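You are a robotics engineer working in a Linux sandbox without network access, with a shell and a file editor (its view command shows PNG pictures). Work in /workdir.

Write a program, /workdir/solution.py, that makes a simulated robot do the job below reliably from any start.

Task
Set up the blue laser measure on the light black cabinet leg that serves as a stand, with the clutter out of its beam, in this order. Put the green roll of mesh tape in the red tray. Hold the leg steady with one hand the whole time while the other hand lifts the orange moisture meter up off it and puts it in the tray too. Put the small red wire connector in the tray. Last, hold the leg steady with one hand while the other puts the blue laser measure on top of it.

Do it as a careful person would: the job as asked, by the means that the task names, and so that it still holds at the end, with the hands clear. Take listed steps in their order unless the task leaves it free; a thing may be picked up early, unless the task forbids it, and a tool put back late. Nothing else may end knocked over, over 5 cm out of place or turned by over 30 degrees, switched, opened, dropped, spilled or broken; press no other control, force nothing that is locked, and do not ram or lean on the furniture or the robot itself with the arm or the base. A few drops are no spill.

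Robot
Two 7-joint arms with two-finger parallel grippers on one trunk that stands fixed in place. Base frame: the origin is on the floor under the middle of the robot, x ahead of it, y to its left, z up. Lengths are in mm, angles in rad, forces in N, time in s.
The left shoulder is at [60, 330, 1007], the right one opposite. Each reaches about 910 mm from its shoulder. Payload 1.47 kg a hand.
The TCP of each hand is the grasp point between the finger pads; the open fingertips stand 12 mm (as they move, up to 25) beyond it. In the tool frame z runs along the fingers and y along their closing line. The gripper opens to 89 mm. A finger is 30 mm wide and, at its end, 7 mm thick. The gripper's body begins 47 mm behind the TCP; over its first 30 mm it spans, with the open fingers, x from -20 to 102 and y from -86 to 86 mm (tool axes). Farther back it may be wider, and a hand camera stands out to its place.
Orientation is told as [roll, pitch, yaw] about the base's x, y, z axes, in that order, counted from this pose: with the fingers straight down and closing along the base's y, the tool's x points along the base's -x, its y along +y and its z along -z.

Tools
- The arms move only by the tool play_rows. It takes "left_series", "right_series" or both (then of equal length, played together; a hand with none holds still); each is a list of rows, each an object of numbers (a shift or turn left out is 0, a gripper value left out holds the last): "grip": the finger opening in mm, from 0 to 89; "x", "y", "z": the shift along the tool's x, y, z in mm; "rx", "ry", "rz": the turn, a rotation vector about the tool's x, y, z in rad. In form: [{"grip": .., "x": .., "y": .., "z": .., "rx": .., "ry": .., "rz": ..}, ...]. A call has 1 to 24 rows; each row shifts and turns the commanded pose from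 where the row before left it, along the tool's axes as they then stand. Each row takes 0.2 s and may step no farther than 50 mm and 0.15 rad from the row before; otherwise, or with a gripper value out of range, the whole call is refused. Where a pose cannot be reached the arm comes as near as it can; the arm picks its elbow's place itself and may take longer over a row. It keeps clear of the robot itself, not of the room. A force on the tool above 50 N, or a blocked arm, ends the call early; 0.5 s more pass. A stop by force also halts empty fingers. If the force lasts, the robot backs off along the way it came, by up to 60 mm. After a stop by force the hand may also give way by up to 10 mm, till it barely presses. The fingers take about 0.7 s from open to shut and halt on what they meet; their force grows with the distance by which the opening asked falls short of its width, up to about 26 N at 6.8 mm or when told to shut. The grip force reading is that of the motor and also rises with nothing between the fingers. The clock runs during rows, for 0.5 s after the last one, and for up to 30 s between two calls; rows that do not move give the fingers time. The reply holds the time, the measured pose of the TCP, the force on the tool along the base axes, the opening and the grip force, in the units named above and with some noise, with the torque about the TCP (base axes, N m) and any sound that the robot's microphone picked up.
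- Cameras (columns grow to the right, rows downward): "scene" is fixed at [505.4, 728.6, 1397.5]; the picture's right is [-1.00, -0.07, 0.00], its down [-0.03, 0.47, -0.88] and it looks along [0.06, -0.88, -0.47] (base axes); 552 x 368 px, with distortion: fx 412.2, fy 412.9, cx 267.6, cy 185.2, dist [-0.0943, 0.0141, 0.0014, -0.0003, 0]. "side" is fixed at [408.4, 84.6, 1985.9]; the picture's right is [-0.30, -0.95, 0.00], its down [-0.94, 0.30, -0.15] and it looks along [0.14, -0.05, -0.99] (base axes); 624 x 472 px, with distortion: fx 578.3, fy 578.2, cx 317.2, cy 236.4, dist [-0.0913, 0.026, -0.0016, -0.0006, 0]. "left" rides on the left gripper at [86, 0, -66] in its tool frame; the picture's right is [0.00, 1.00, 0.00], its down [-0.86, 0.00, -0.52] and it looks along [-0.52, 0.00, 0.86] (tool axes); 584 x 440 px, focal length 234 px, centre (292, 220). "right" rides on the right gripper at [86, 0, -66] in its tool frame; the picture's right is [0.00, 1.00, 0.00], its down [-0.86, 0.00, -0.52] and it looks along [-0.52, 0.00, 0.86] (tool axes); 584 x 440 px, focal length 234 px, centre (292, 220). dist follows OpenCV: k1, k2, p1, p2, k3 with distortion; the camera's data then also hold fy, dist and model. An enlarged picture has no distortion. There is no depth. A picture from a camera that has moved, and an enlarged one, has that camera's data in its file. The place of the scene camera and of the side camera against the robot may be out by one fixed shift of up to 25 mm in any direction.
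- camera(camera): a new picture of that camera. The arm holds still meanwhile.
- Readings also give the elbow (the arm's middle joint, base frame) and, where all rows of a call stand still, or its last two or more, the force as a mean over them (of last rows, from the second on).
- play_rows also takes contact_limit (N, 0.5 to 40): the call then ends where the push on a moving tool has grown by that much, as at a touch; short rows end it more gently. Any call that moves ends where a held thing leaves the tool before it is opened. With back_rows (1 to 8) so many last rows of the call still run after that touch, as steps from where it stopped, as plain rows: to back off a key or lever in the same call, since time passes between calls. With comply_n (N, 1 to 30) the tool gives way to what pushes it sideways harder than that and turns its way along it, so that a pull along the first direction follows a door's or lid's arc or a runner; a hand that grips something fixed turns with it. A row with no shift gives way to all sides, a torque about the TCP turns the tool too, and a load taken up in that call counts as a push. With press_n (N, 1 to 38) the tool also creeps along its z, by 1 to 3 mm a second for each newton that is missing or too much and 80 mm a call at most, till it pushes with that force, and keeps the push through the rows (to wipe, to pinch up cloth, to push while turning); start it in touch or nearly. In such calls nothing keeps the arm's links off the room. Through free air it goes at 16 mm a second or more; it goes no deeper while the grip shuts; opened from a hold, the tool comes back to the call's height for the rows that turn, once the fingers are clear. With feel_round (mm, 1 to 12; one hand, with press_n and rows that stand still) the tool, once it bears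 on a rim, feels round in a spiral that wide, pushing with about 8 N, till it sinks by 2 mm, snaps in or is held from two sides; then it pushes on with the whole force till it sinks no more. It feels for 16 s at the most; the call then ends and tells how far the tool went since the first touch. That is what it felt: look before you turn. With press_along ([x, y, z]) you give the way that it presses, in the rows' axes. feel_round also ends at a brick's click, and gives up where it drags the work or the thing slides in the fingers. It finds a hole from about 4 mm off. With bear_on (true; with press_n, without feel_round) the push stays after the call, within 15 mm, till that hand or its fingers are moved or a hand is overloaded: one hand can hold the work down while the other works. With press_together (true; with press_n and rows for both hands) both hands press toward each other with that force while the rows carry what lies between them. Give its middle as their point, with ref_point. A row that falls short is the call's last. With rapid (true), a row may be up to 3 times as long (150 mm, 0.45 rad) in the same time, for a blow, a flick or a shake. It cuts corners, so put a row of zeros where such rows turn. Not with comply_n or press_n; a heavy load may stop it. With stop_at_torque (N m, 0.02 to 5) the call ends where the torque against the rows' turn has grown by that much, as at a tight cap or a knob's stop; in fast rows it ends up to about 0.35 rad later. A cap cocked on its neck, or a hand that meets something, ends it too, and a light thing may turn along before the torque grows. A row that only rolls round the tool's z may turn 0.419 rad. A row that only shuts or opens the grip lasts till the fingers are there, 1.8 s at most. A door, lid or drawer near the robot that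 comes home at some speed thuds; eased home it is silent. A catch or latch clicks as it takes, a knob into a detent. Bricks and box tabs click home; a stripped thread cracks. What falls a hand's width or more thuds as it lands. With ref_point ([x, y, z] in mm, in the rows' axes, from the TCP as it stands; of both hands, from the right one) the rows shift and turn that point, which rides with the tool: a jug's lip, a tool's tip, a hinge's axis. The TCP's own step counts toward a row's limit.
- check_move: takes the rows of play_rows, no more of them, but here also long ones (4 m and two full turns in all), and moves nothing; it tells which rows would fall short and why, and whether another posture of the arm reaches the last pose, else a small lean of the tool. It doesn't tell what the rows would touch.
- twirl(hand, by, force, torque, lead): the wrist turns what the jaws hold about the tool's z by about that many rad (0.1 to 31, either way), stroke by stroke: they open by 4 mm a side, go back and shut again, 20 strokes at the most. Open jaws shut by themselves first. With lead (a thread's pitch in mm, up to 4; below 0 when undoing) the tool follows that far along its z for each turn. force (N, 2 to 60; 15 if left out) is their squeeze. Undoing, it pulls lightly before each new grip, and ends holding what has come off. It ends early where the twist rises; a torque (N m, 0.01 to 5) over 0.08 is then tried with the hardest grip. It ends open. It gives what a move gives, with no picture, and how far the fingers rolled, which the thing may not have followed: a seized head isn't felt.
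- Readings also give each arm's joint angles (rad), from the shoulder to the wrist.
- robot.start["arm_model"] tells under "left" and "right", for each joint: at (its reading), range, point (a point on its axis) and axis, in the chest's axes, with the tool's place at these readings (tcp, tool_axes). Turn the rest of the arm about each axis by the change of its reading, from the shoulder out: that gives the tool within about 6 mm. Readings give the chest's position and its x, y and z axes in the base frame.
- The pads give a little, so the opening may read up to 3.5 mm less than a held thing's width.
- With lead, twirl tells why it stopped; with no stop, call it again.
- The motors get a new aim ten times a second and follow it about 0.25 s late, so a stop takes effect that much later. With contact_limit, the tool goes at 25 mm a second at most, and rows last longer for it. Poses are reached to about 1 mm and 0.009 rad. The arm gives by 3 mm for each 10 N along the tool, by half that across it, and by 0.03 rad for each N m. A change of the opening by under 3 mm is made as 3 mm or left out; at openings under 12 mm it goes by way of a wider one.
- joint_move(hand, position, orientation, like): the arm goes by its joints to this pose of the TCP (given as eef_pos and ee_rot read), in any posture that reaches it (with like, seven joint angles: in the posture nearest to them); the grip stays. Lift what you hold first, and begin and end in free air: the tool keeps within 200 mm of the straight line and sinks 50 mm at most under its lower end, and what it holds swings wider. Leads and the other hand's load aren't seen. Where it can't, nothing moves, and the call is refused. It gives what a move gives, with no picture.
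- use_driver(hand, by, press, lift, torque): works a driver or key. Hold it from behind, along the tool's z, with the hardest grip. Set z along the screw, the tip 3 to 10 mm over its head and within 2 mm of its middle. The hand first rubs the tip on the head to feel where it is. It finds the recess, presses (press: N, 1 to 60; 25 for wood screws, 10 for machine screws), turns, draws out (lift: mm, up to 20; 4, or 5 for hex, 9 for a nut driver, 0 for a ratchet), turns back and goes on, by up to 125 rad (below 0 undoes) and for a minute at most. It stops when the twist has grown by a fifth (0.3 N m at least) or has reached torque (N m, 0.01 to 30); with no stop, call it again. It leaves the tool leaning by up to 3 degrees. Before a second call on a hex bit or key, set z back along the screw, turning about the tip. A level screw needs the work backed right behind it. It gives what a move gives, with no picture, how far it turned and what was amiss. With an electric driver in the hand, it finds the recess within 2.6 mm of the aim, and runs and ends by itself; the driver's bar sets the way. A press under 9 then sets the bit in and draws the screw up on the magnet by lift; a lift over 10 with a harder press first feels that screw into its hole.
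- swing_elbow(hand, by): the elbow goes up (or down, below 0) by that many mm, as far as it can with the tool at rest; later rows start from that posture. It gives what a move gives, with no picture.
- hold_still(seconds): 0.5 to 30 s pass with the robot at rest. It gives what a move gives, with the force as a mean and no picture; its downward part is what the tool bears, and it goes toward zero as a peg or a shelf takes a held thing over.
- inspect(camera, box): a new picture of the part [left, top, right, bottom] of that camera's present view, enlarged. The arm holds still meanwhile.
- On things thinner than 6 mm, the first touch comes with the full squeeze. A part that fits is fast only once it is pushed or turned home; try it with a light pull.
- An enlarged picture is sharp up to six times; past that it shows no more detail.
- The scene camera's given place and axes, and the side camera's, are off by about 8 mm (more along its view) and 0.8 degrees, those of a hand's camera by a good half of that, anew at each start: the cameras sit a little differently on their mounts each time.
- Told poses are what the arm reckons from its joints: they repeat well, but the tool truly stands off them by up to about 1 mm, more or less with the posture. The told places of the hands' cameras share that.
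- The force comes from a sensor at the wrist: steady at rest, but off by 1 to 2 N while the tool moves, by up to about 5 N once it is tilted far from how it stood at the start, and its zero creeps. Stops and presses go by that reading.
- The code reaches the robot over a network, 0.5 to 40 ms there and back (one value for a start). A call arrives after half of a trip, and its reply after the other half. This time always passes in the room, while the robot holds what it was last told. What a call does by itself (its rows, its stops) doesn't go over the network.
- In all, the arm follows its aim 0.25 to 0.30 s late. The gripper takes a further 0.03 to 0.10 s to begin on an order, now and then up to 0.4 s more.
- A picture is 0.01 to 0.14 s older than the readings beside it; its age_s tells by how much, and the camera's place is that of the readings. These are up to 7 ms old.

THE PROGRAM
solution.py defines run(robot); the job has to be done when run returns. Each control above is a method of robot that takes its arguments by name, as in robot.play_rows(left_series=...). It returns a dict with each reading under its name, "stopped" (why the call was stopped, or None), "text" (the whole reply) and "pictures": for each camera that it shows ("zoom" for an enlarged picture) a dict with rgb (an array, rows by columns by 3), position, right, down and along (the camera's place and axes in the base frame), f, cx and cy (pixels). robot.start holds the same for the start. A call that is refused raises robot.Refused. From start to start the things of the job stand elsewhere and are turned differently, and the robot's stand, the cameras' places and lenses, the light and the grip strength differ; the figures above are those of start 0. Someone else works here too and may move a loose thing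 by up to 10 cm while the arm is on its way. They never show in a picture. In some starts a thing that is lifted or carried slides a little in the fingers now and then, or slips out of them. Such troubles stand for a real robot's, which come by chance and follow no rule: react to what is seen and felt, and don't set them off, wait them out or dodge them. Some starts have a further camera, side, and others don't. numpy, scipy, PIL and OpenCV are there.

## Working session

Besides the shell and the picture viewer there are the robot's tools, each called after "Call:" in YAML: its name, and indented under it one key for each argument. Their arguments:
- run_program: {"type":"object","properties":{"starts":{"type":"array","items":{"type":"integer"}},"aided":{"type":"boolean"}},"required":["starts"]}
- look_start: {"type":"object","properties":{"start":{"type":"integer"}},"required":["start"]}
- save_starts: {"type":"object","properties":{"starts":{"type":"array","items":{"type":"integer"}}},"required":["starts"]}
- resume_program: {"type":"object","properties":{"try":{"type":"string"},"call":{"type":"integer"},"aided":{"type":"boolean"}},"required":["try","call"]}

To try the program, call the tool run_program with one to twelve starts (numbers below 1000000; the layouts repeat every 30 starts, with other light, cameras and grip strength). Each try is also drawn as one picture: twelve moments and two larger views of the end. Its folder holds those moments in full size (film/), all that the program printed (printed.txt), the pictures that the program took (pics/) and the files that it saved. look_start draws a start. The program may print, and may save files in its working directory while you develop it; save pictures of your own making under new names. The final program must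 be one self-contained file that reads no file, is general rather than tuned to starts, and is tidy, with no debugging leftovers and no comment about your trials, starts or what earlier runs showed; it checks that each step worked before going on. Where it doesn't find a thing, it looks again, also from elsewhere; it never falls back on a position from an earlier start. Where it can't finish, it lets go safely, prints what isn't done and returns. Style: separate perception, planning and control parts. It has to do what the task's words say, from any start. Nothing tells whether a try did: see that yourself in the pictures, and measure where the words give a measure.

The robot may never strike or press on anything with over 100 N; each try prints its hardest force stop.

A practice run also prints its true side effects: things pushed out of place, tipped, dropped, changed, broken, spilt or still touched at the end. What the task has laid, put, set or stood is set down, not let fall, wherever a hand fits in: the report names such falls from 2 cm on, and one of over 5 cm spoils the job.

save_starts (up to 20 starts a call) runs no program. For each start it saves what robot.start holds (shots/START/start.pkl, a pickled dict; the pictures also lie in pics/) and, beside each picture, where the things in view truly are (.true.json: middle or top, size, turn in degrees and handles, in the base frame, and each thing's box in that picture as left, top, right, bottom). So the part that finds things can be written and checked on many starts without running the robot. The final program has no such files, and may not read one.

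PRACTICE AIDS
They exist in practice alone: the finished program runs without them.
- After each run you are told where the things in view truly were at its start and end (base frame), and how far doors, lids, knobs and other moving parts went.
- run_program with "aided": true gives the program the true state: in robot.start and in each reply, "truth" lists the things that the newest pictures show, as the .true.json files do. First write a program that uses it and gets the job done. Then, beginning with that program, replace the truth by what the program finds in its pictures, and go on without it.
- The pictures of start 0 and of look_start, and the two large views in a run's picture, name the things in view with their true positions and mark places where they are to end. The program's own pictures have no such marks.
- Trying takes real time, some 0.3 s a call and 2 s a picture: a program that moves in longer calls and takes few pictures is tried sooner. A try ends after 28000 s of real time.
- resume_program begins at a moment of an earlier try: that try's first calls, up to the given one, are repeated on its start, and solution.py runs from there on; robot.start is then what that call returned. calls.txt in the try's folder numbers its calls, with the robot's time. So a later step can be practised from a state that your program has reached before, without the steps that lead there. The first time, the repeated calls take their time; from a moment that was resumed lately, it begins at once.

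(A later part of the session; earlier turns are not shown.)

```bash
cd /workdir && sed -n 375,412p src/f_task.py; echo ......; sed -n 1,400p src/d_plan.py
```

```text
        self.deliver(lambda room, thing, _: bench_targets(
            Workspace(room.imagined({thing: load.origin}), load.hand), thing))

    def put_down_here(self):
        """Lower the load till something bears it, and let go."""
        load, driver = self.lookout.load, self.driver
        tool = driver.tool(load.hand)
        drop = load.thing.foot(tool @ load.held) - BENCH_TOP + 3
        driver.glide(load.hand, shift(z=-drop) @ tool, step=4, contact_limit=3)
        driver.let_go(load.hand, load.width + 14)
        self.lookout.lose_load()
        self.back_out(load.hand)

    def drag(self, plan, thing, planned):
        """Slide a thing over the bench with the fingertips on its top."""
        hand, driver = plan.touch.hand, self.driver
        above = self.approach(plan.touch, plan.way_in, thing, planned) @ plan.touch.tool
        if not driver.glide(hand, shift(z=-14) @ above, step=1.5, contact_limit=3):
            raise Setback(f"the fingertips missed the {thing.name}")
        start = driver.tool(hand)
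        driver.drag(hand, plan.slide, force=4)
        self.trails[hand] = []
        slide = shift(*(driver.tool(hand) - start)[:2, 3])
        self.lookout.expect(thing, slide @ self.room.poses[thing])
        driver.glide(hand, shift(z=9) @ driver.tool(hand), step=4)
        self.back_out(hand)


# A plan that costs more than fair is worth bringing the thing nearer first.
STEPS = (SimpleNamespace(thing=TAPE, goal=TRAY, steadied=False, fair=5.0),
         SimpleNamespace(thing=METER, goal=TRAY, steadied=True, fair=6.5),
         SimpleNamespace(thing=CONNECTOR, goal=TRAY, steadied=False, fair=5.5),
         SimpleNamespace(thing=LASER, goal=LEG, steadied=True, fair=4.5))


def described(step):
    return f"put the {step.thing.name} {'in' if step.goal is TRAY else 'on'} the {step.goal.name}"

......


# Clearances are measured up to this much; hands keep this much more from each other.
AMPLE = 25.0
BETWEEN_ARMS = 6.0
CLUTTER_HEIGHT = 10.0


class Room:
    """What is known to stand where: bench, things, flat clutter, arms' joints and openings.

    headroom is kept free under what hangs overhead; mishaps counts the grasps that went wrong.
    """

    def __init__(self, arms):
        self.arms = arms
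        self.bench = None
        self.clutter = None
        self.poses = {}
        self.stances = {}
        self.headroom = 0.0
        self.mishaps = Counter()

    def imagined(self, poses=(), stances=()):
        """A copy in which arms or things stand elsewhere (things also nowhere, with None)."""
        room = copy.copy(self)
        room.poses = {thing: pose for thing, pose in {**self.poses, **dict(poses)}.items()
                      if pose is not None}
        room.stances = {**self.stances, **dict(stances)}
        return room

    def lowered(self, headroom):
        room = self.imagined()
        room.headroom = headroom
        return room

    def body(self, hand, model=hand_bulk):
        """Balls round an arm and its hand as they stand."""
        arm, (joints, gap) = self.arms[hand], self.stances[hand]
        return np.vstack([arm.balls(joints[None])[0], placed(arm.tool(joints), model(round(gap)))])

    def over_bench(self, points, margin=0.0):
        local = carry(invert(self.bench), points)
        return np.maximum(from_span(local[..., 0], FIXTURES["bench"][0]),
                          from_span(local[..., 1], FIXTURES["bench"][1])) < -margin

    def from_fixtures(self, groups):
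        """For each group of balls, its distance from the fixed parts of the workplace."""
        local = np.concatenate([carry(invert(self.bench), groups[..., :3]), groups[..., 3:]], -1)
        low, high = bounds(local)
        least = np.full(len(groups), AMPLE)
        for box in np.array(list(FIXTURES.values()), float):
            box[2, 0] -= self.headroom
            near = np.all((low < box[:, 1] + AMPLE) & (high > box[:, 0] - AMPLE), axis=1)
            if near.any():
                distances = (from_box(local[near], *box) - local[near, :, 3]).min(axis=1)
                least[near] = np.minimum(least[near], distances)
        return least

    def from_things(self, groups):
        """For each group of balls, its distance from the things."""
        least = np.full(groups.shape[:2], AMPLE)
        spans = list(zip(*bounds(groups.reshape(-1, 4))))
        for thing, pose in self.poses.items():
            if from_box(pose[:3, 3], *spans) > thing.radius + AMPLE:
                continue
            near = length(groups[..., :3] - pose[:3, 3]) - groups[..., 3] < thing.radius + AMPLE
            close = groups[near]
            if len(close):
                distances = thing.distance(carry(invert(pose), close[:, :3])) - close[:, 3]
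                least[near] = np.minimum(least[near], distances)
        above = groups[..., 2] - groups[..., 3] - BENCH_TOP - CLUTTER_HEIGHT
        low = above < AMPLE
        if self.clutter is not None and low.any():
            beside = self.clutter.query(groups[low][:, :2], distance_upper_bound=100)[0]
            least[low] = np.minimum(least[low], np.maximum(beside - 3 - groups[low][:, 3], above[low]))
        return least.min(axis=1)


def from_balls(groups, others, farthest=60.0):
    """For each ball of an array, its distance from the nearest of some others, up to a limit."""
    flat = groups.reshape(-1, 4)
    spans = np.full(len(flat), farthest)
    low, high = bounds(flat)
    others = others[from_box(others, *zip(low, high)) - others[:, 3] < farthest]
    if len(others):
        near = from_box(flat, *zip(*bounds(others))) - flat[:, 3] < farthest
        gaps = (cdist(others[:, :3], flat[near, :3]) - others[:, 3:]).min(axis=0) - flat[near, 3]
        spans[near] = np.minimum(gaps, farthest)
    return spans.reshape(groups.shape[:-1])


def tight(clearance, wanted):
    """A cost that is 0 with the wanted clearance and 1 with none."""
    return np.maximum(0, 1 - clearance / wanted) ** 2


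def eased(clearances, poses):
    """Clearances along a way, with what is lacking at its start forgiven for the first 60 mm."""
    covered = np.r_[0, np.cumsum(apart(poses[1:], poses[:-1])[0])]
    return clearances + max(0, 1.5 - clearances[0]) * np.clip(2 - covered / 30, 0, 1)


def cheapest(options):
    return min(filter(None, options), key=lambda option: option.cost, default=None)


def by_cost(options):
    return sorted(options, key=lambda option: option.cost)


class Workspace:
    """The room as one arm meets it, with the other arm standing in it."""

    def __init__(self, room, hand):
        self.room, self.hand, self.arm = room, hand, room.arms[hand]
        self.joints, self.gap = room.stances[hand]
        column = room.arms[other(hand)].column()
        self.coarse = np.vstack([column, room.body(other(hand))])
        self.fine = np.vstack([column, room.body(other(hand), hand_balls)])

    def imagined(self, poses):
        return Workspace(self.room.imagined(poses), self.hand)

    def inward(self, point):
        """The level direction from a point toward the shoulder."""
        return unit((self.arm.shoulder - point) * [1, 1, 0])

    def from_other_arm(self, groups):
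        least = from_balls(groups, self.coarse)
        close = least < AMPLE
        if close.any():
            least[close] = from_balls(groups[close], self.fine)
        return least.min(axis=1) - BETWEEN_ARMS

    def from_all(self, groups):
        return np.minimum.reduce([self.room.from_fixtures(groups), self.room.from_things(groups),
                                  self.from_other_arm(groups)])

    def load_clearance(self, thing, poses):
        return self.from_all(placed(poses, balls(thing.skin)))

    def hand_clearance(self, tools, gap):
        """How far the hand keeps from everything; the detailed model is used only where needed."""
        least = self.from_all(placed(tools, hand_bulk(round(gap))))
        doubtful = np.flatnonzero(least < 16)
        for stride in (11, 1) if len(doubtful) > 30 else (1,):
            if len(doubtful):
                least[doubtful] = self.from_all(placed(tools[doubtful], hand_balls(round(gap))[::stride]))
                doubtful = doubtful[least[doubtful] > -1]
        return least

    def arm_clearance(self, joints, gap):
        """How far the arm keeps from everything, and its hand from its own upper arm."""
        limbs = self.arm.balls(joints)
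        hand = placed(self.arm.tool(joints), hand_bulk(round(gap)))
        tip = np.concatenate([limbs[:, -2:], hand], axis=1)
        spans = length(tip[:, :, None, :3] - limbs[:, None, :5, :3])
        upper = (spans - tip[:, :, None, 3] - limbs[:, None, :5, 3]).min(axis=(1, 2))
        return np.minimum.reduce([self.from_all(limbs) - 4, upper - 10,
                                  from_balls(tip, self.arm.column()).min(axis=1) - 10])

    def clearance(self, joints, gap):
        return np.minimum(self.hand_clearance(self.arm.tool(joints), gap),
                          self.arm_clearance(joints, gap))

    def postures(self, tools, gap, leans=(0.0,)):
        """For each tool pose the best joint vector and its cost, which is inf if there is none."""
        best, costs = np.zeros((len(tools), 7)), np.full(len(tools), np.inf)
        near = np.flatnonzero(self.arm.in_range(tools))
        for lean in leans if len(near) else ():
            joints, reached = self.arm.reach(tools[near], lean)
            if reached.any():
                index, joints = near[reached], joints[reached]
                clearance = self.arm_clearance(joints, gap)
                cost = self.arm.strain(joints) + tight(clearance, 20) + 0.1 * abs(lean)
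                better = (clearance > 1) & (cost < costs[index])
                best[index[better]], costs[index[better]] = joints[better], cost[better]
        return best, costs

    def sweep(self, joints, waypoints, gap):
        """Follow straight ways through the waypoints in thought; None if the arm can't.

        The result has the joints and the tool poses on the way, and the least clearance.
        """
        poses = subdivided([self.arm.tool(joints)] + waypoints, 30, 0.15)
        if not self.arm.in_range(poses[1:]).all():
            return None
        tools = subdivided([poses[0]] + waypoints, 8, 0.06)
        clearance = eased(self.hand_clearance(tools, gap), tools).min()
        path = self.arm.follow(joints, poses) if clearance > 0 else None
        if path is None:
            return None
        clearance = min(clearance, eased(self.arm_clearance(path, gap), poses).min())
        return SimpleNamespace(path=path, tools=tools, waypoints=waypoints, clearance=clearance)


# ---- Ways of an empty hand -----------------------------------------------------------

def home_joints(arm, hand):
    """The arm drawn in and turned to its own side."""
    side = turn(z=0.9 if hand == "left" else -0.9)
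    return arm.reach((shift(*arm.shoulder) @ side @ aimed((260, 0, 50), 0))[None])[0][0]


@functools.lru_cache(maxsize=None)
def transit_joints(arm):
    """Compact postures all round the shoulder, which serve as stops on a way."""
    forms = ((230, 50, 0), (300, 25, 0.15), (400, 50, 0.6), (520, 65, 0.95))
    tools = [shift(*arm.shoulder) @ turn(z=azimuth) @ aimed((radius, 0, height), 0, tilt)
             for azimuth in np.arange(-1.5, 1.6, 0.3) for radius, height, tilt in forms]
    joints, reached = arm.reach(np.array(tools))
    return joints[reached]


def plan_travel(space, start, end, gap):
    """Joint vectors that lead an empty hand from start to end through free air, or None."""
    arm = space.arm
    ends = np.array([start, end])
    tools = arm.tool(ends)
    slack = np.minimum(space.clearance(ends, gap) - 1.5, 12)

    def free(a, b):
        line = np.linspace(a, b, int(np.abs(b - a).max() / 0.035) + 2)
        places = arm.tool(line)[:, :3, 3]
        needed = np.minimum(12, (slack + 0.08 * length(places[:, None] - tools[:, :3, 3])).min(1))
        straight = np.linspace(places[0], places[-1], len(line))
        return (length(places - straight).max() < 170
                and places[:, 2].min() > min(places[0, 2], places[-1, 2]) - 35
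                and np.all(space.clearance(line, gap) > needed))

    if free(start, end):
        return [end]
    wishes = [(blend(*tools, share), (0, 60), (0, 60), (0.25, 0.5, 0.75)) for share in (0.25, 0.5, 0.75)]
    wishes += [(tools[k], (0, 80, 180), (-30, 0, 50, 110), (k, 0.25 + 0.5 * k)) for k in (0, 1)]
    wishes += [(tools[k] @ shift(z=-way), (0,), (0,), (k,)) for k in (0, 1) for way in (60, 130)]
    goals, seeds = map(np.array, zip(*[
        (shift(*(way * space.inward(tool[:3, 3]) + rise * UP)) @ tool, start + share * (end - start))
        for tool, *spans in wishes for way, rise, share in itertools.product(*spans)]))
    solved, reached = arm.solve(goals, seeds)
    stops = np.vstack([transit_joints(arm), solved[reached]])
    stops = np.vstack([ends, stops[space.clearance(stops, gap) > 12]])
    spans = length((stops[:, None] - stops) * [1, 1, 0.7, 0.7, 0.4, 0.5, 0.2]) ** 1.3 + 0.4
    checked = set()
    for _ in range(600):
        total, before = dijkstra(spans, indices=1, return_predecessors=True)
        if not np.isfinite(total[0]):
            break
        route = [0]
        while route[-1] != 1:
            route.append(before[route[-1]])
        for a, b in zip(route, route[1:]):
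            if (a, b) not in checked and not free(stops[a], stops[b]):
                spans[a, b] = spans[b, a] = 0
                break
            checked.add((a, b))
        else:
            return list(stops[route[1:]])
    return None


def plan_way_out(space, joints, gap, distance):
    """The roomiest way of an empty hand back out of where it is."""
    tool = space.arm.tool(joints)
    back = -tool[:3, 2]
    level = unit((back if abs(back[2]) < 0.99 else -tool[:3, 0]) * [1, 1, 0])
    ways = [[distance * back], [30 * UP, 30 * UP + (distance - 30) * back],
            [0.5 * distance * back, 0.5 * distance * (back + level)],
            [45 * UP, 45 * UP + (distance - 45) * level],
            [distance * (0.95 * level + 0.3 * UP)], [distance * level], [0.6 * distance * back]]
    found = []
    for rank, way in enumerate(ways):
        result = space.sweep(joints, [shift(*step) @ tool for step in way], gap)
        if result is not None and result.clearance > 0.5:
            end = space.clearance(result.path[-1:], gap)[0]
            result.cost = 0.05 * rank + 0.5 * tight(result.clearance, 6) + tight(end, 15)
            found.append(result)
            if cheapest(found).cost < 0.05 * (rank + 3):
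                break
    return cheapest(found)


def plan_way_in(space, joints, gap, distance):
    """A way out, taken in reverse, whose outer end the arm can get to from where it stands.

    Where there is room, that end lies higher than the things, in case one of them is moved.
    """
    way = plan_way_out(space, joints, gap, distance)
    if way is None:
        return None
    rise = LEG_TOP - bounds(placed(way.waypoints[-1], hand_balls(round(gap))))[0][2]
    higher = rise > 25 and space.sweep(
        joints, way.waypoints + [shift(z=rise) @ way.waypoints[-1]], gap)
    if higher and higher.clearance > way.clearance - 0.5:
        higher.cost = way.cost
        if plan_travel(space, space.joints, higher.path[-1], gap):
            return higher
    return way if plan_travel(space, space.joints, way.path[-1], gap) else None


def plan_views(space, point):
    """Joint vectors from which the hand's camera has a point in clear view, best first."""
    radial = heading(point - space.arm.shoulder)
    sight = HAND_CAMERA[:3, :3] @ [0, -0.12, 1.0]
    sides, tilts, distances = corners(np.radians([0, -30, 30, -60, 60, -90, 90]),
                                      np.radians([20, 35, 50, 65]), (230, 300, 380)).T
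    tools = np.array([aimed(point, radial + side, tilt) @ shift(*-(HAND_CAMERA[:3, 3] + far * sight))
                      for side, tilt, far in zip(sides, tilts, distances)])
    joints, strain = space.postures(tools, OPEN)
    costs = strain + 0.1 * np.abs(sides) + (tilts - 0.5) ** 2 + distances / 300
    usable = np.isfinite(strain) & (space.hand_clearance(tools, OPEN) > 15)
    return by_cost(SimpleNamespace(joints=joints[k], azimuth=radial + sides[k], cost=costs[k])
                   for k in np.flatnonzero(usable))


# ---- Grasps --------------------------------------------------------------------------

def pad_points(gap):
    return corners(np.linspace(-13.5, 13.5, 10), (0,), fingertip(gap) - 2 - np.arange(1.5, 39, 3))


def pinch(tilt, depth, width):
    """The tool pose whose pads reach this deep below the origin, centred on it.

    Also gives how far the sunk part of the pads spreads to either side.
    """
    pad = carry(aimed((0, 0, 0), 0, tilt), pad_points(width))
    level = pad[:, 2].min() - 1.5 + depth
    sunk = pad[pad[:, 2] < level, 0]
    middle, spread = (sunk.max() + sunk.min()) / 2, np.ptp(sunk) / 2 + 1.5
    return aimed((-middle, 0, -level), 0, tilt), spread


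def grasp_of(kind, tool, held, width, cost):
    """Grasps of one kind hold a thing alike; held is its pose in the tool frame."""
    return SimpleNamespace(kind=kind, tool=tool, held=held, width=round(width), cost=cost)


def device_grasps(thing, pose):
    """Pinches across a device, from above or slanting along it; a skew one turns it square."""
    attitude = resting_attitude(thing, pose)
    _, width, height = np.abs(attitude[:3, :3] @ thing.size)
    for end, tilt, back, deep in itertools.product(
            (0, np.pi), np.radians([0, 12, 24, 34, 43, 52, 60]), (-22, 0, 14, 28, 40, 50), (0, 1)):
        seat = invert(attitude) @ turn(z=end) @ shift(-back, 0, height / 2)
        grip, _ = pinch(tilt, 24 if deep else 17 + 3 * (tilt > 0.5), width)
        pad = carry(seat @ grip, pad_points(width))
        touching = np.all(np.abs(pad) < thing.size / 2 - 3, axis=1)
        if touching.sum() >= 20:
            cost = 0.3 * tilt ** 2 + (pad[touching, 0].mean() / 55) ** 2 + 18 / touching.sum()
            for skew in (0, -0.25, 0.25) if back > 20 else (0,):
                yield grasp_of((end, tilt, back, deep), pose @ seat @ turn(z=skew) @ grip,
                               invert(seat @ grip), width, cost + 5 * abs(skew))


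def tape_grasps(thing, pose):
    """Pinches of the roll's wall, with one finger in the hole."""
    inner, outer = TAPE_RADII
    for side, tilt, depth in itertools.product(
            (-1, 1), np.radians([0, 12, 24, 32, 40, 52]), (22, 30, 38)):
        grip, spread = pinch(tilt, depth, 45)
        if spread < 25:
            wall = np.sqrt(inner ** 2 - spread ** 2)
            grip = shift(0, side * (outer + wall) / 2, thing.size[2] / 2) @ grip
            for azimuth in np.radians(np.arange(0, 360, 15)):
                yield grasp_of((side, tilt, depth), pose @ turn(z=azimuth) @ grip, invert(grip),
                               outer - wall, 2.5 * tilt ** 2 + 15 / depth)


def connector_grasps(thing, pose):
    """Pinches across the connector, upright or lying."""
    lying = abs(pose[2, 2]) < 0.7
    azimuths = (heading(pose[:, 2]) + np.radians([-20, 0, 20, 160, 180, 200]) if lying
                else np.radians(np.arange(0, 360, 20)))
    top = thing.size[0 if lying else 2] / 2
    for tilt, spare in itertools.product(np.radians([0, 15, 30, 42, 52]), (5.5, 9)):
        grip = shift(z=top) @ pinch(tilt, 2 * top - spare, 17)[0]
        for azimuth in azimuths:
            tool = shift(*pose[:3, 3]) @ turn(z=azimuth) @ grip
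            cost = tilt ** 2 + 8 / (2 * top - spare) + lying * abs(tool[:3, 1] @ pose[:3, 2])
            yield grasp_of((tilt, spare, lying * azimuth), tool,
                           invert(tool) @ pose if lying else invert(grip), 18, cost)


GRASPS = {TAPE: tape_grasps, METER: device_grasps, LASER: device_grasps,
          CONNECTOR: connector_grasps}


def plan_grasps(space, thing):
    """Grasps of a thing where it lies that the hand can take, cheapest first."""
    grasps = list(GRASPS[thing](thing, space.room.poses[thing]))
    tools, widths = np.array([g.tool for g in grasps]), np.array([g.width for g in grasps])
    near = space.arm.in_range(tools)
    openings, fits = np.zeros(len(tools)), np.full(len(tools), np.inf)
    around = space.imagined({thing: None})
    for width in np.unique(widths[near]):
        index = np.flatnonzero(near & (widths == width))
        shut = around.hand_clearance(tools[index], width)
        for spare in (28, 20, 12):
            clearance = space.hand_clearance(tools[index], width + spare)
```

```bash
cd /workdir && sed -n 400,790p src/d_plan.py
```

```text
            clearance = space.hand_clearance(tools[index], width + spare)
            fit = np.where((clearance > 2) & (shut > 1.5), tight(clearance, 7) + 4 / spare, np.inf)
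            better = fit < fits[index]
            openings[index[better]], fits[index[better]] = width + spare, fit[better]
    index = np.flatnonzero(np.isfinite(fits))
    joints, strain = space.postures(tools[index], OPEN, leans=(0.0, -0.7, 0.7))
    for n, k in enumerate(index):
        grasps[k].hand, grasps[k].joints, grasps[k].opening = space.hand, joints[n], openings[k]
        grasps[k].cost += fits[k] + strain[n] + space.room.mishaps[space.hand, grasps[k].kind]
    return by_cost(grasps[k] for k in index[np.isfinite(strain)])


LEG_WIDTH = 37.0
LEG_OPENING = 78.0


def plan_holds(space):
    """Grasps of the leg's column from the side, near the fingertips; a few for each azimuth."""
    x, y, _ = space.room.poses[LEG][:3, 3]
    azimuths, slopes, heights = corners(np.radians(np.arange(0, 360, 8)),
                                        np.radians([11, 15, 19, 22, 25, 28, 32]), (30, 36, 42, 48)).T
    tools = np.array([aimed((x, y, BENCH_TOP + height), azimuth, np.pi / 2 - slope) @ shift(z=-13)
                      for azimuth, slope, height in zip(azimuths, slopes, heights)])
    index = np.flatnonzero(space.arm.in_range(tools))
    if not len(index):
        return []
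    clearance = np.minimum(space.hand_clearance(tools[index], LEG_OPENING),
                           space.hand_clearance(tools[index], LEG_WIDTH + 16))
    index, clearance = index[clearance > 3], clearance[clearance > 3]
    joints, strain = space.postures(tools[index], LEG_WIDTH, leans=(0.0, -0.6, 0.6, -1.2, 1.2))
    costs = strain + tight(clearance, 8) + 4 * slopes[index] ** 2 + (heights[index] - 30) / 80
    holds = by_cost(SimpleNamespace(hand=space.hand, tool=tools[k], joints=joints[n],
                                    width=LEG_WIDTH, opening=LEG_OPENING, kind=azimuths[k],
                                    cost=costs[n] + space.room.mishaps[space.hand, azimuths[k]])
                    for n, k in enumerate(index) if np.isfinite(costs[n]))
    return thinned(holds, lambda hold: hold.kind, 3)


def thinned(options, key, count):
    """The first few options for each value of a key."""
    seen = Counter()
    return [option for option in options
            if seen.update([key(option)]) or seen[key(option)] <= count]


# ---- Places to set things down: stacks of poses, and their costs ---------------------

def spun(poses, costs, degrees):
    """Each pose turned all round about its own upright."""
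    turned = [pose_of(pose[:3, 3], (turn(z=yaw) @ pose)[:3, :3])
              for pose in poses for yaw in np.radians(np.arange(0, 360, degrees))]
    return np.array(turned).reshape(-1, 4, 4), np.repeat(costs, 360 // degrees)


def tray_targets(room, thing, attitude, ends=(-1, 1)):
    """Poses on the tray's free floor; the tape goes to an end, to leave room for the rest."""
    tray = room.poses[TRAY]
    yaws = (0,) if thing.round else np.radians([0, 82, 90, 98, 180, 262, 270, 278, 45, 135, 225, 315])
    if thing is TAPE:
        places = corners(np.outer(ends, (41, 45)).ravel(), (0, -5, 5), (0,))
    else:
        places = corners(np.arange(-108, 109, 3 if thing is METER else 6), np.arange(-66, 67, 6), (0,))
    poses = np.array([tray @ turn(z=yaw) @ attitude for yaw in yaws] * len(places))
    poses[:, :3, 3] = np.repeat(carry(tray, places), len(yaws), axis=0)
    poses[:, 2, 3] = thing.standing(0, 0, TRAY_FLOOR, 0, attitude)[2, 3]
    skins = placed(shift(z=12) @ poses, balls(thing.skin))
    inside = from_box(carry(invert(tray), skins[..., :3]), *TRAY_INSIDE).max(axis=1) < -2.5
    poses, skins = poses[inside], skins[inside]
    clearance = room.imagined({thing: None}).from_things(skins)
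    costs = tight(clearance, 10 if thing is not CONNECTOR else AMPLE)
    if thing is TAPE:
        costs += (45 - np.abs(carry(invert(tray), poses[:, :3, 3])[:, 0])) / 8
    index = np.flatnonzero(clearance > 2.5)
    index = index[np.argsort(costs[index], kind="stable")]
    if thing is CONNECTOR:
        index = thinned(index, lambda k: tuple(np.round(poses[k, :2, 3] / 25)), 1)[:24]
    poses, costs = poses[index[:160]], costs[index[:160]]
    return spun(poses, costs, 20) if thing.round else (poses, costs)


def leg_targets(room, thing, attitude):
    """Poses on top of the leg; none for a thing that would lie on its keys."""
    x, y, _ = room.poses[LEG][:3, 3]
    count = int(attitude[2, 2] > -0.5)
    return spun([thing.standing(x, y, LEG_TOP, 0, attitude)] * count, np.zeros(count), 10)


def bench_targets(space, thing):
    """Poses on the free bench; the more easy grasps the hand has there, the cheaper."""
    room = space.room
    pose = room.poses[thing]
    attitude = resting_attitude(thing, pose)
    flat = thing.standing(0, 0, BENCH_TOP, heading((pose @ invert(attitude))[:, 0]), attitude)
    offsets = corners(*[np.arange(-420, 421, 15 if thing is TAPE else 30)] * 2, (0,))
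    places = (pose[:3, 3] + offsets @ room.bench[:3, :3].T) * [1, 1, 0] + flat[:3, 3]
    places = places[room.over_bench(places, 0.8 * thing.radius)
                    & (length(places - space.arm.shoulder) < 920)]
    if not len(places):
        return np.zeros((0, 4, 4)), np.zeros(0)
    poses = np.array([pose_of(place, flat[:3, :3]) for place in places])
    poses, _ = spun(poses, places[:, 0], 360 if thing.round else 20)
    grasps = [g for g in GRASPS[thing](thing, pose) if g.cost < 3.5]
    grasps = grasps[::len(grasps) // 150 + 1]
    stretch = space.arm.stretch(poses[:, None] @ invert(pose) @ np.array([g.tool for g in grasps]))
    ease = np.exp(-np.array([g.cost for g in grasps]) - np.maximum(abs(stretch - 500) / 45 - 2, 0))
    ease = np.mean(ease * (stretch < Arm.LONGEST_STRETCH - 8), axis=1)
    clearance = room.imagined({thing: None}).from_things(placed(poses, balls(thing.skin[::2], 35)))
    costs = (-np.log(ease + 1e-9) + 1.5 * tight(clearance + 35, 60)
             + length((poses - pose)[:, :3, 3]) / 170)
    index = np.flatnonzero((ease > 0) & (clearance + 35 > 6))
    return poses[index], costs[index] - costs[index].min(initial=10)


def pitched(poses, tools, angle):
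    """Poses turned about the tools' closing lines, by an angle that makes the tools steeper."""
    spins = Rotation.from_rotvec(tools[:, :3, 1] * -angle).as_matrix()
    result = poses.copy()
    result[:, :3, :3] = spins @ poses[:, :3, :3]
    return result


def plan_releases(space, thing, held, width, targets, now, thorough=False):
    """Tool poses that put a held thing on one of the targets, cheapest first.

    Where the hand doesn't fit in all the way, it lets go a few mm short, or with one end of
    the thing down first.
    """
    poses, costs = targets
    index = np.argsort(costs, kind="stable")
    releases = []
    easings = [(0, 0), (5, 0), (0, 0.1), (10, 0), (0, 0.18), (14, 0), (0, 0.25)]
    for short, pitch in easings + [(7, 0.15), (18, 0)] * thorough:
        if not len(index) or len(releases) > (40 if thorough else 8):
            break
        if pitch and (thing is TAPE or poses[0, 2, 3] > LEG_TOP):
            continue
        ends = pitched(poses[index], poses[index] @ invert(held), pitch)
        falls = thing.foot(poses[index]) - thing.foot(ends) + short
        ends[:, 2, 3] += falls
        tools = ends @ invert(held)
        kept = np.flatnonzero(space.arm.in_range(tools))[:450]
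        clearance = space.hand_clearance(tools[kept], width + 8)
        kept, clearance = (values[clearance > 1.5 - thorough] for values in (kept, clearance))
        cost = (costs[index[kept]] + falls[kept] / 6 + 1.5 * tight(clearance, 8)
                + 0.1 * apart(tools[kept], now)[1])
        order = np.argsort(cost)[:100]
        _, strain = space.postures(tools[kept[order]], width)
        releases += [SimpleNamespace(tool=tools[kept[k]], target=poses[index[kept[k]]],
                                     short=short, cost=cost[k] + strain[n])
                     for n, k in enumerate(order) if np.isfinite(strain[n])]
        index = np.delete(index, kept)
    return by_cost(releases)


# ---- Moving a thing ------------------------------------------------------------------

def plan_lift(space, joints, thing, held, width):
    """The way of a grasped thing up off its place.

    It goes inward too where the arm is stretched, it tips up where the arm has no room
    above, and it first slides out where something hangs over the thing.
    """
    tool = space.arm.tool(joints)
    inward, front = space.inward(tool[:3, 3]), -space.room.bench[:3, 1]
    ways = [[12 * UP], [12 * UP + 12 * inward], [2 * UP + 2 * inward, 10 * UP + 30 * inward]]
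    ways += [[1.5 * UP, 1.5 * UP + way * front, 12 * UP + (way + 4) * front] for way in (14, 28, 42)]
    for way, pitch in [(way, 0) for way in ways] + [(way, -0.07) for way in ways[:2]]:
        start = pitched((tool @ held)[None], tool[None], pitch)[0] @ invert(held)
        result = space.sweep(joints, [shift(*step) @ start for step in way], width)
        if result is not None and result.clearance > 0:
            load = space.load_clearance(thing, result.tools @ held)
            above = placed(shift(z=25) @ result.tools[-1:] @ held, balls(thing.skin))
            if (load.min() > min(load[0], 0) - 2 and load[-1] > min(load[0] + 2, 5)
                    and space.room.from_fixtures(above)[0] > 8):
                return result
    return None


def plan_carry(space, joints, thing, held, width, release, thorough):
    """A low way of a held thing to a point over its target, and from there down."""
    tool = space.arm.tool(joints)
    foot, goal_foot = thing.foot(tool @ held), thing.foot(release.tool @ held)
    drops = np.arange(14, 110, 4.0)
    clear = space.load_clearance(thing, np.array([shift(z=z) for z in drops]) @ release.tool @ held)
    needed = np.clip(clear[:12].max() - 1.5, 2, 8)
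    lowest = goal_foot + drops[np.argmax(clear > 1.3 * needed)]
    heights = np.array([22, 74, 86, 114, 145] + [67, 100, 108, 128] * thorough)
    levels = np.unique(np.maximum(BENCH_TOP + heights + 8 * (thing is TAPE), lowest))
    overs = np.array([shift(z=level - goal_foot) @ release.tool for level in levels])
    levels = levels[np.isfinite(space.postures(overs, width)[1])]
    inward = space.inward((tool[:3, 3] + release.tool[:3, 3]) / 2)
    first = space.load_clearance(thing, (tool @ held)[None])[0]
    found = []
    ways = list(itertools.product(levels, (0, 40), (0, 90, -90), (0.5,), (0, 1)))
    if thorough:
        ways += list(itertools.product(levels, (0, 80), (0, 50, 140), (0.25, 0.75), (-1, 1)))
    for level, drawn, aside, share, early in ways:
        start = shift(*(max(level - foot, 0) * UP + drawn * inward)) @ tool
        over = shift(z=level - goal_foot) @ release.tool
        halfway = shift(*(aside * inward)) @ blend(start, over, share)
        if early:
            halfway[2, 3] = (max if early > 0 else min)(start[2, 3], over[2, 3])
        waypoints = [start, halfway, over]
        load = space.load_clearance(thing, subdivided([tool] + waypoints, 15, 0.15) @ held)
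        if (load.min() < min(needed, first - 1.5)
                or not space.room.over_bench((halfway @ held)[None, :3, 3], 20)[0]):
            continue
        result = space.sweep(joints, waypoints + [release.tool], width)
        if result is None or result.clearance < 0.5:
            continue
        over_steps = len(subdivided([tool] + waypoints, 8, 0.06))
        passing = space.hand_clearance(result.tools[3:over_steps], width).min()
        result.cost = (tight(passing, 12) + 0.5 * tight(result.clearance, 6)
                       + 0.3 * tight(load.min(), 12) + (abs(aside) + drawn + level - BENCH_TOP) / 400
                       + 0.3 * space.arm.strain(result.path).max())
        found.append(result)
        if passing > 8 or len(found) == 4:
            break
    return cheapest(found)


def plan_delivery(space, joints, thing, held, width, targets, tries, thorough=False):
    """How to bring a held thing onto a target and get the hand out; None if there's no way."""
    tried = []
    now = space.arm.tool(joints)
    for release in plan_releases(space, thing, held, width, targets, now, thorough):
        if any(np.all(np.less(apart(release.tool, tool), (25, 0.3))) for tool in tried):
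            continue
        if len(tried) == tries:
            break
        tried.append(release.tool)
        release.carry = plan_carry(space, joints, thing, held, width, release, thorough)
        if release.carry is None:
            continue
        after = space.imagined({thing: release.target})
        for spare in (22, 14, 8):
            release.opening = width + spare
            release.way_out = plan_way_out(after, release.carry.path[-1], release.opening, 70)
            if release.way_out is not None and (spare == 8 or release.way_out.clearance > 2.5):
                release.cost += release.carry.cost + release.way_out.cost
                return release
    return None


def plan_options(space, thing, targets, enough):
    """Grasps from which a target can be reached, each with its releases, cheapest first."""
    bare = space.imagined({thing: None})
    options, known = [], {}
    for grasp in thinned(plan_grasps(space, thing), lambda grasp: grasp.kind, 3)[:110]:
        if sum(option.cost < grasp.cost + 1.2 for option in options) >= enough:
            break
        if grasp.kind not in known:
            known[grasp.kind] = plan_releases(bare, thing, grasp.held, grasp.width, targets,
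                                              grasp.tool)
        releases = known[grasp.kind]
        if releases:
            options.append(SimpleNamespace(grasp=grasp, releases=releases,
                                           cost=grasp.cost + releases[0].cost))
    return by_cost(options)


def plan_move(space, thing, grasp, targets):
    """The whole way of a thing in this grasp: in, up, over, down and out; None if there's none."""
    bare = space.imagined({thing: None})
    way_in = plan_way_in(space, grasp.joints, grasp.opening, 90)
    lift = way_in and plan_lift(bare, grasp.joints, thing, grasp.held, grasp.width)
    delivery = lift and plan_delivery(bare, lift.path[-1], thing, grasp.held, grasp.width,
                                      targets, tries=3)
    return delivery and SimpleNamespace(grasp=grasp, way_in=way_in, lift=lift, delivery=delivery,
                                        hold=None, target=delivery.target,
                                        cost=grasp.cost + way_in.cost + delivery.cost)


def first_few(plans, count, tries):
    """The cheapest of the first plans that work out."""
    return cheapest(itertools.islice(filter(None, itertools.islice(plans, tries)), count))


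def plan_alone(space, thing, targets):
    """A move of a thing to a target by one hand, the other arm staying as it is."""
    return first_few((plan_move(space, thing, option.grasp, targets)
                      for option in plan_options(space, thing, targets, 14)), 2, 14)


def pair_up(space, thing, options, holds):
    """Pairs of a grasp and a hold of the leg that leave each other room, cheapest first."""
    cases = [(option.grasp, release) for option in options for release in option.releases[:30]]
    costs = np.array([grasp.cost + release.cost for grasp, release in cases])

    def room_needed(grasp, release, model):
        return np.vstack([placed(grasp.tool, model(round(grasp.opening))),
                          placed(release.tool, model(round(grasp.width + 14))),
                          placed(release.target, balls(thing.skin[::3]))])

    coarse = np.array([room_needed(grasp, release, hand_bulk) for grasp, release in cases])
    pairs = []
    for hold in holds:
        beside = Workspace(space.room.imagined(stances={hold.hand: (hold.joints, hold.width)}),
                           space.hand)
        hopes = from_balls(coarse, beside.coarse).min(axis=1) + 8 - BETWEEN_ARMS
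        index = np.argsort(costs + 2.5 * tight(hopes, 30))[:40]
        index = index[hopes[index] > -8]
        if len(index):
            spare = beside.from_other_arm(np.array([room_needed(*cases[k], hand_balls) for k in index]))
            pairs += [SimpleNamespace(grasp=cases[k][0], hold=hold, space=beside, spare=gap,
                                      cost=costs[k] + hold.cost + 2.5 * tight(gap, 30))
                      for k, gap in zip(index, spare) if gap > 3]
    pairs = thinned(by_cost(pairs), lambda pair: (pair.grasp.kind, pair.hold.kind), 1)
    return thinned(thinned(pairs, lambda pair: pair.grasp.kind, 2), lambda pair: pair.hold.kind, 5)


def plan_steadied(space, thing, targets):
    """A move of a thing by one hand, together with a hold of the leg by the other."""
    holder = Workspace(space.room, other(space.hand))

    def worked_out(pair):
        hold = pair.hold
        hold.way_in = plan_way_in(holder, hold.joints, hold.opening, 90)
        if hold.way_in is None or hold.way_in.clearance < 2:
            return None
        plan = plan_move(pair.space, thing, pair.grasp, targets)
        if plan:
            plan.hold = hold
            plan.spare = pair.spare  #DEV
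            plan.cost += hold.cost + hold.way_in.cost + 2.5 * tight(pair.spare, 30)
        return plan

    options = plan_options(space, thing, targets, 40)
    holds = options and plan_holds(holder)
    return first_few(map(worked_out, pair_up(space, thing, options, holds)), 2, 16) if holds else None


def plan_drag(space, thing, targets):
    """A slide of a thing over the bench, under the shut fingertips; None if there's none."""
    pose = space.room.poses[thing]
    poses, costs = targets
    distances, angles = apart(poses, pose)
    index = np.flatnonzero((angles < 0.01) & (distances > 10) & (distances < 300))
    if thing.bare is None or pose[2, 2] < 0.997 or thing.foot(pose) > BENCH_TOP + 2 or not len(index):
        return None
    tools, effort = [], []
    for point, tilt, side in itertools.product(
            carry(pose, thing.bare), np.radians([25, 38, 48, 56, 62, 67]), np.radians([0, -15, 15])):
        tools.append(aimed(point, heading(point - space.arm.shoulder) + side, tilt)
                     @ shift(15, 0, 1 - fingertip(0)))
        effort.append(0.3 * tilt ** 2 + abs(side) + length((point - space.arm.shoulder)[:2]) / 300)
    tools = shift(z=8) @ np.array(tools)
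    joints, strain = space.postures(tools, 0)
    effort = np.where(space.hand_clearance(tools, 0) > 6, effort + strain, np.inf)
    bare = space.imagined({thing: None})
    for k in np.argsort(effort)[:6]:
        way_in = np.isfinite(effort[k]) and plan_way_in(space, joints[k], 0, 60)
        for n in index[np.argsort(costs[index])][:25] if way_in else ():
            slide = shift(*(poses[n] - pose)[:2, 3])
            passing = bare.room.from_things(
                placed(subdivided([pose, slide @ pose], 8, 1), balls(thing.skin)))
            if passing.min() < min(passing[0] - 1, 12 if thing is not TAPE else 6):
                continue
            way = bare.sweep(joints[k], [shift(z=-8) @ slide @ tools[k]], 0)
            way_out = way and way.clearance > 3 and plan_way_out(bare, way.path[-1], 0, 60)
            if way_out:
                touch = SimpleNamespace(hand=space.hand, tool=tools[k], opening=0)
                return SimpleNamespace(touch=touch, way_in=way_in, slide=slide, way_out=way_out,
                                       target=slide @ pose, cost=costs[n] + strain[k] + 1)
    return None


def plan_relocation(room, thing, hands, plan_step):
    """A drag or a move on the bench after which plan_step(room) succeeds best.

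    If none does that, the one that leaves the thing handiest.
    """
    plans = []
    for worker in HANDS:
        targets = bench_targets(Workspace(room, worker), thing)
        for hand, planner in itertools.product(hands, (plan_drag, plan_alone)):
            plan = planner(Workspace(room, hand), thing, targets) if len(targets[0]) else None
            if plan:
                then = plan_step(room.imagined({thing: plan.target}))
                plan.then, plan.targets = then, targets
                plan.cost += (then.cost if then else 20) + (planner is plan_alone)
                plans.append(plan)
    return cheapest(plans)
```

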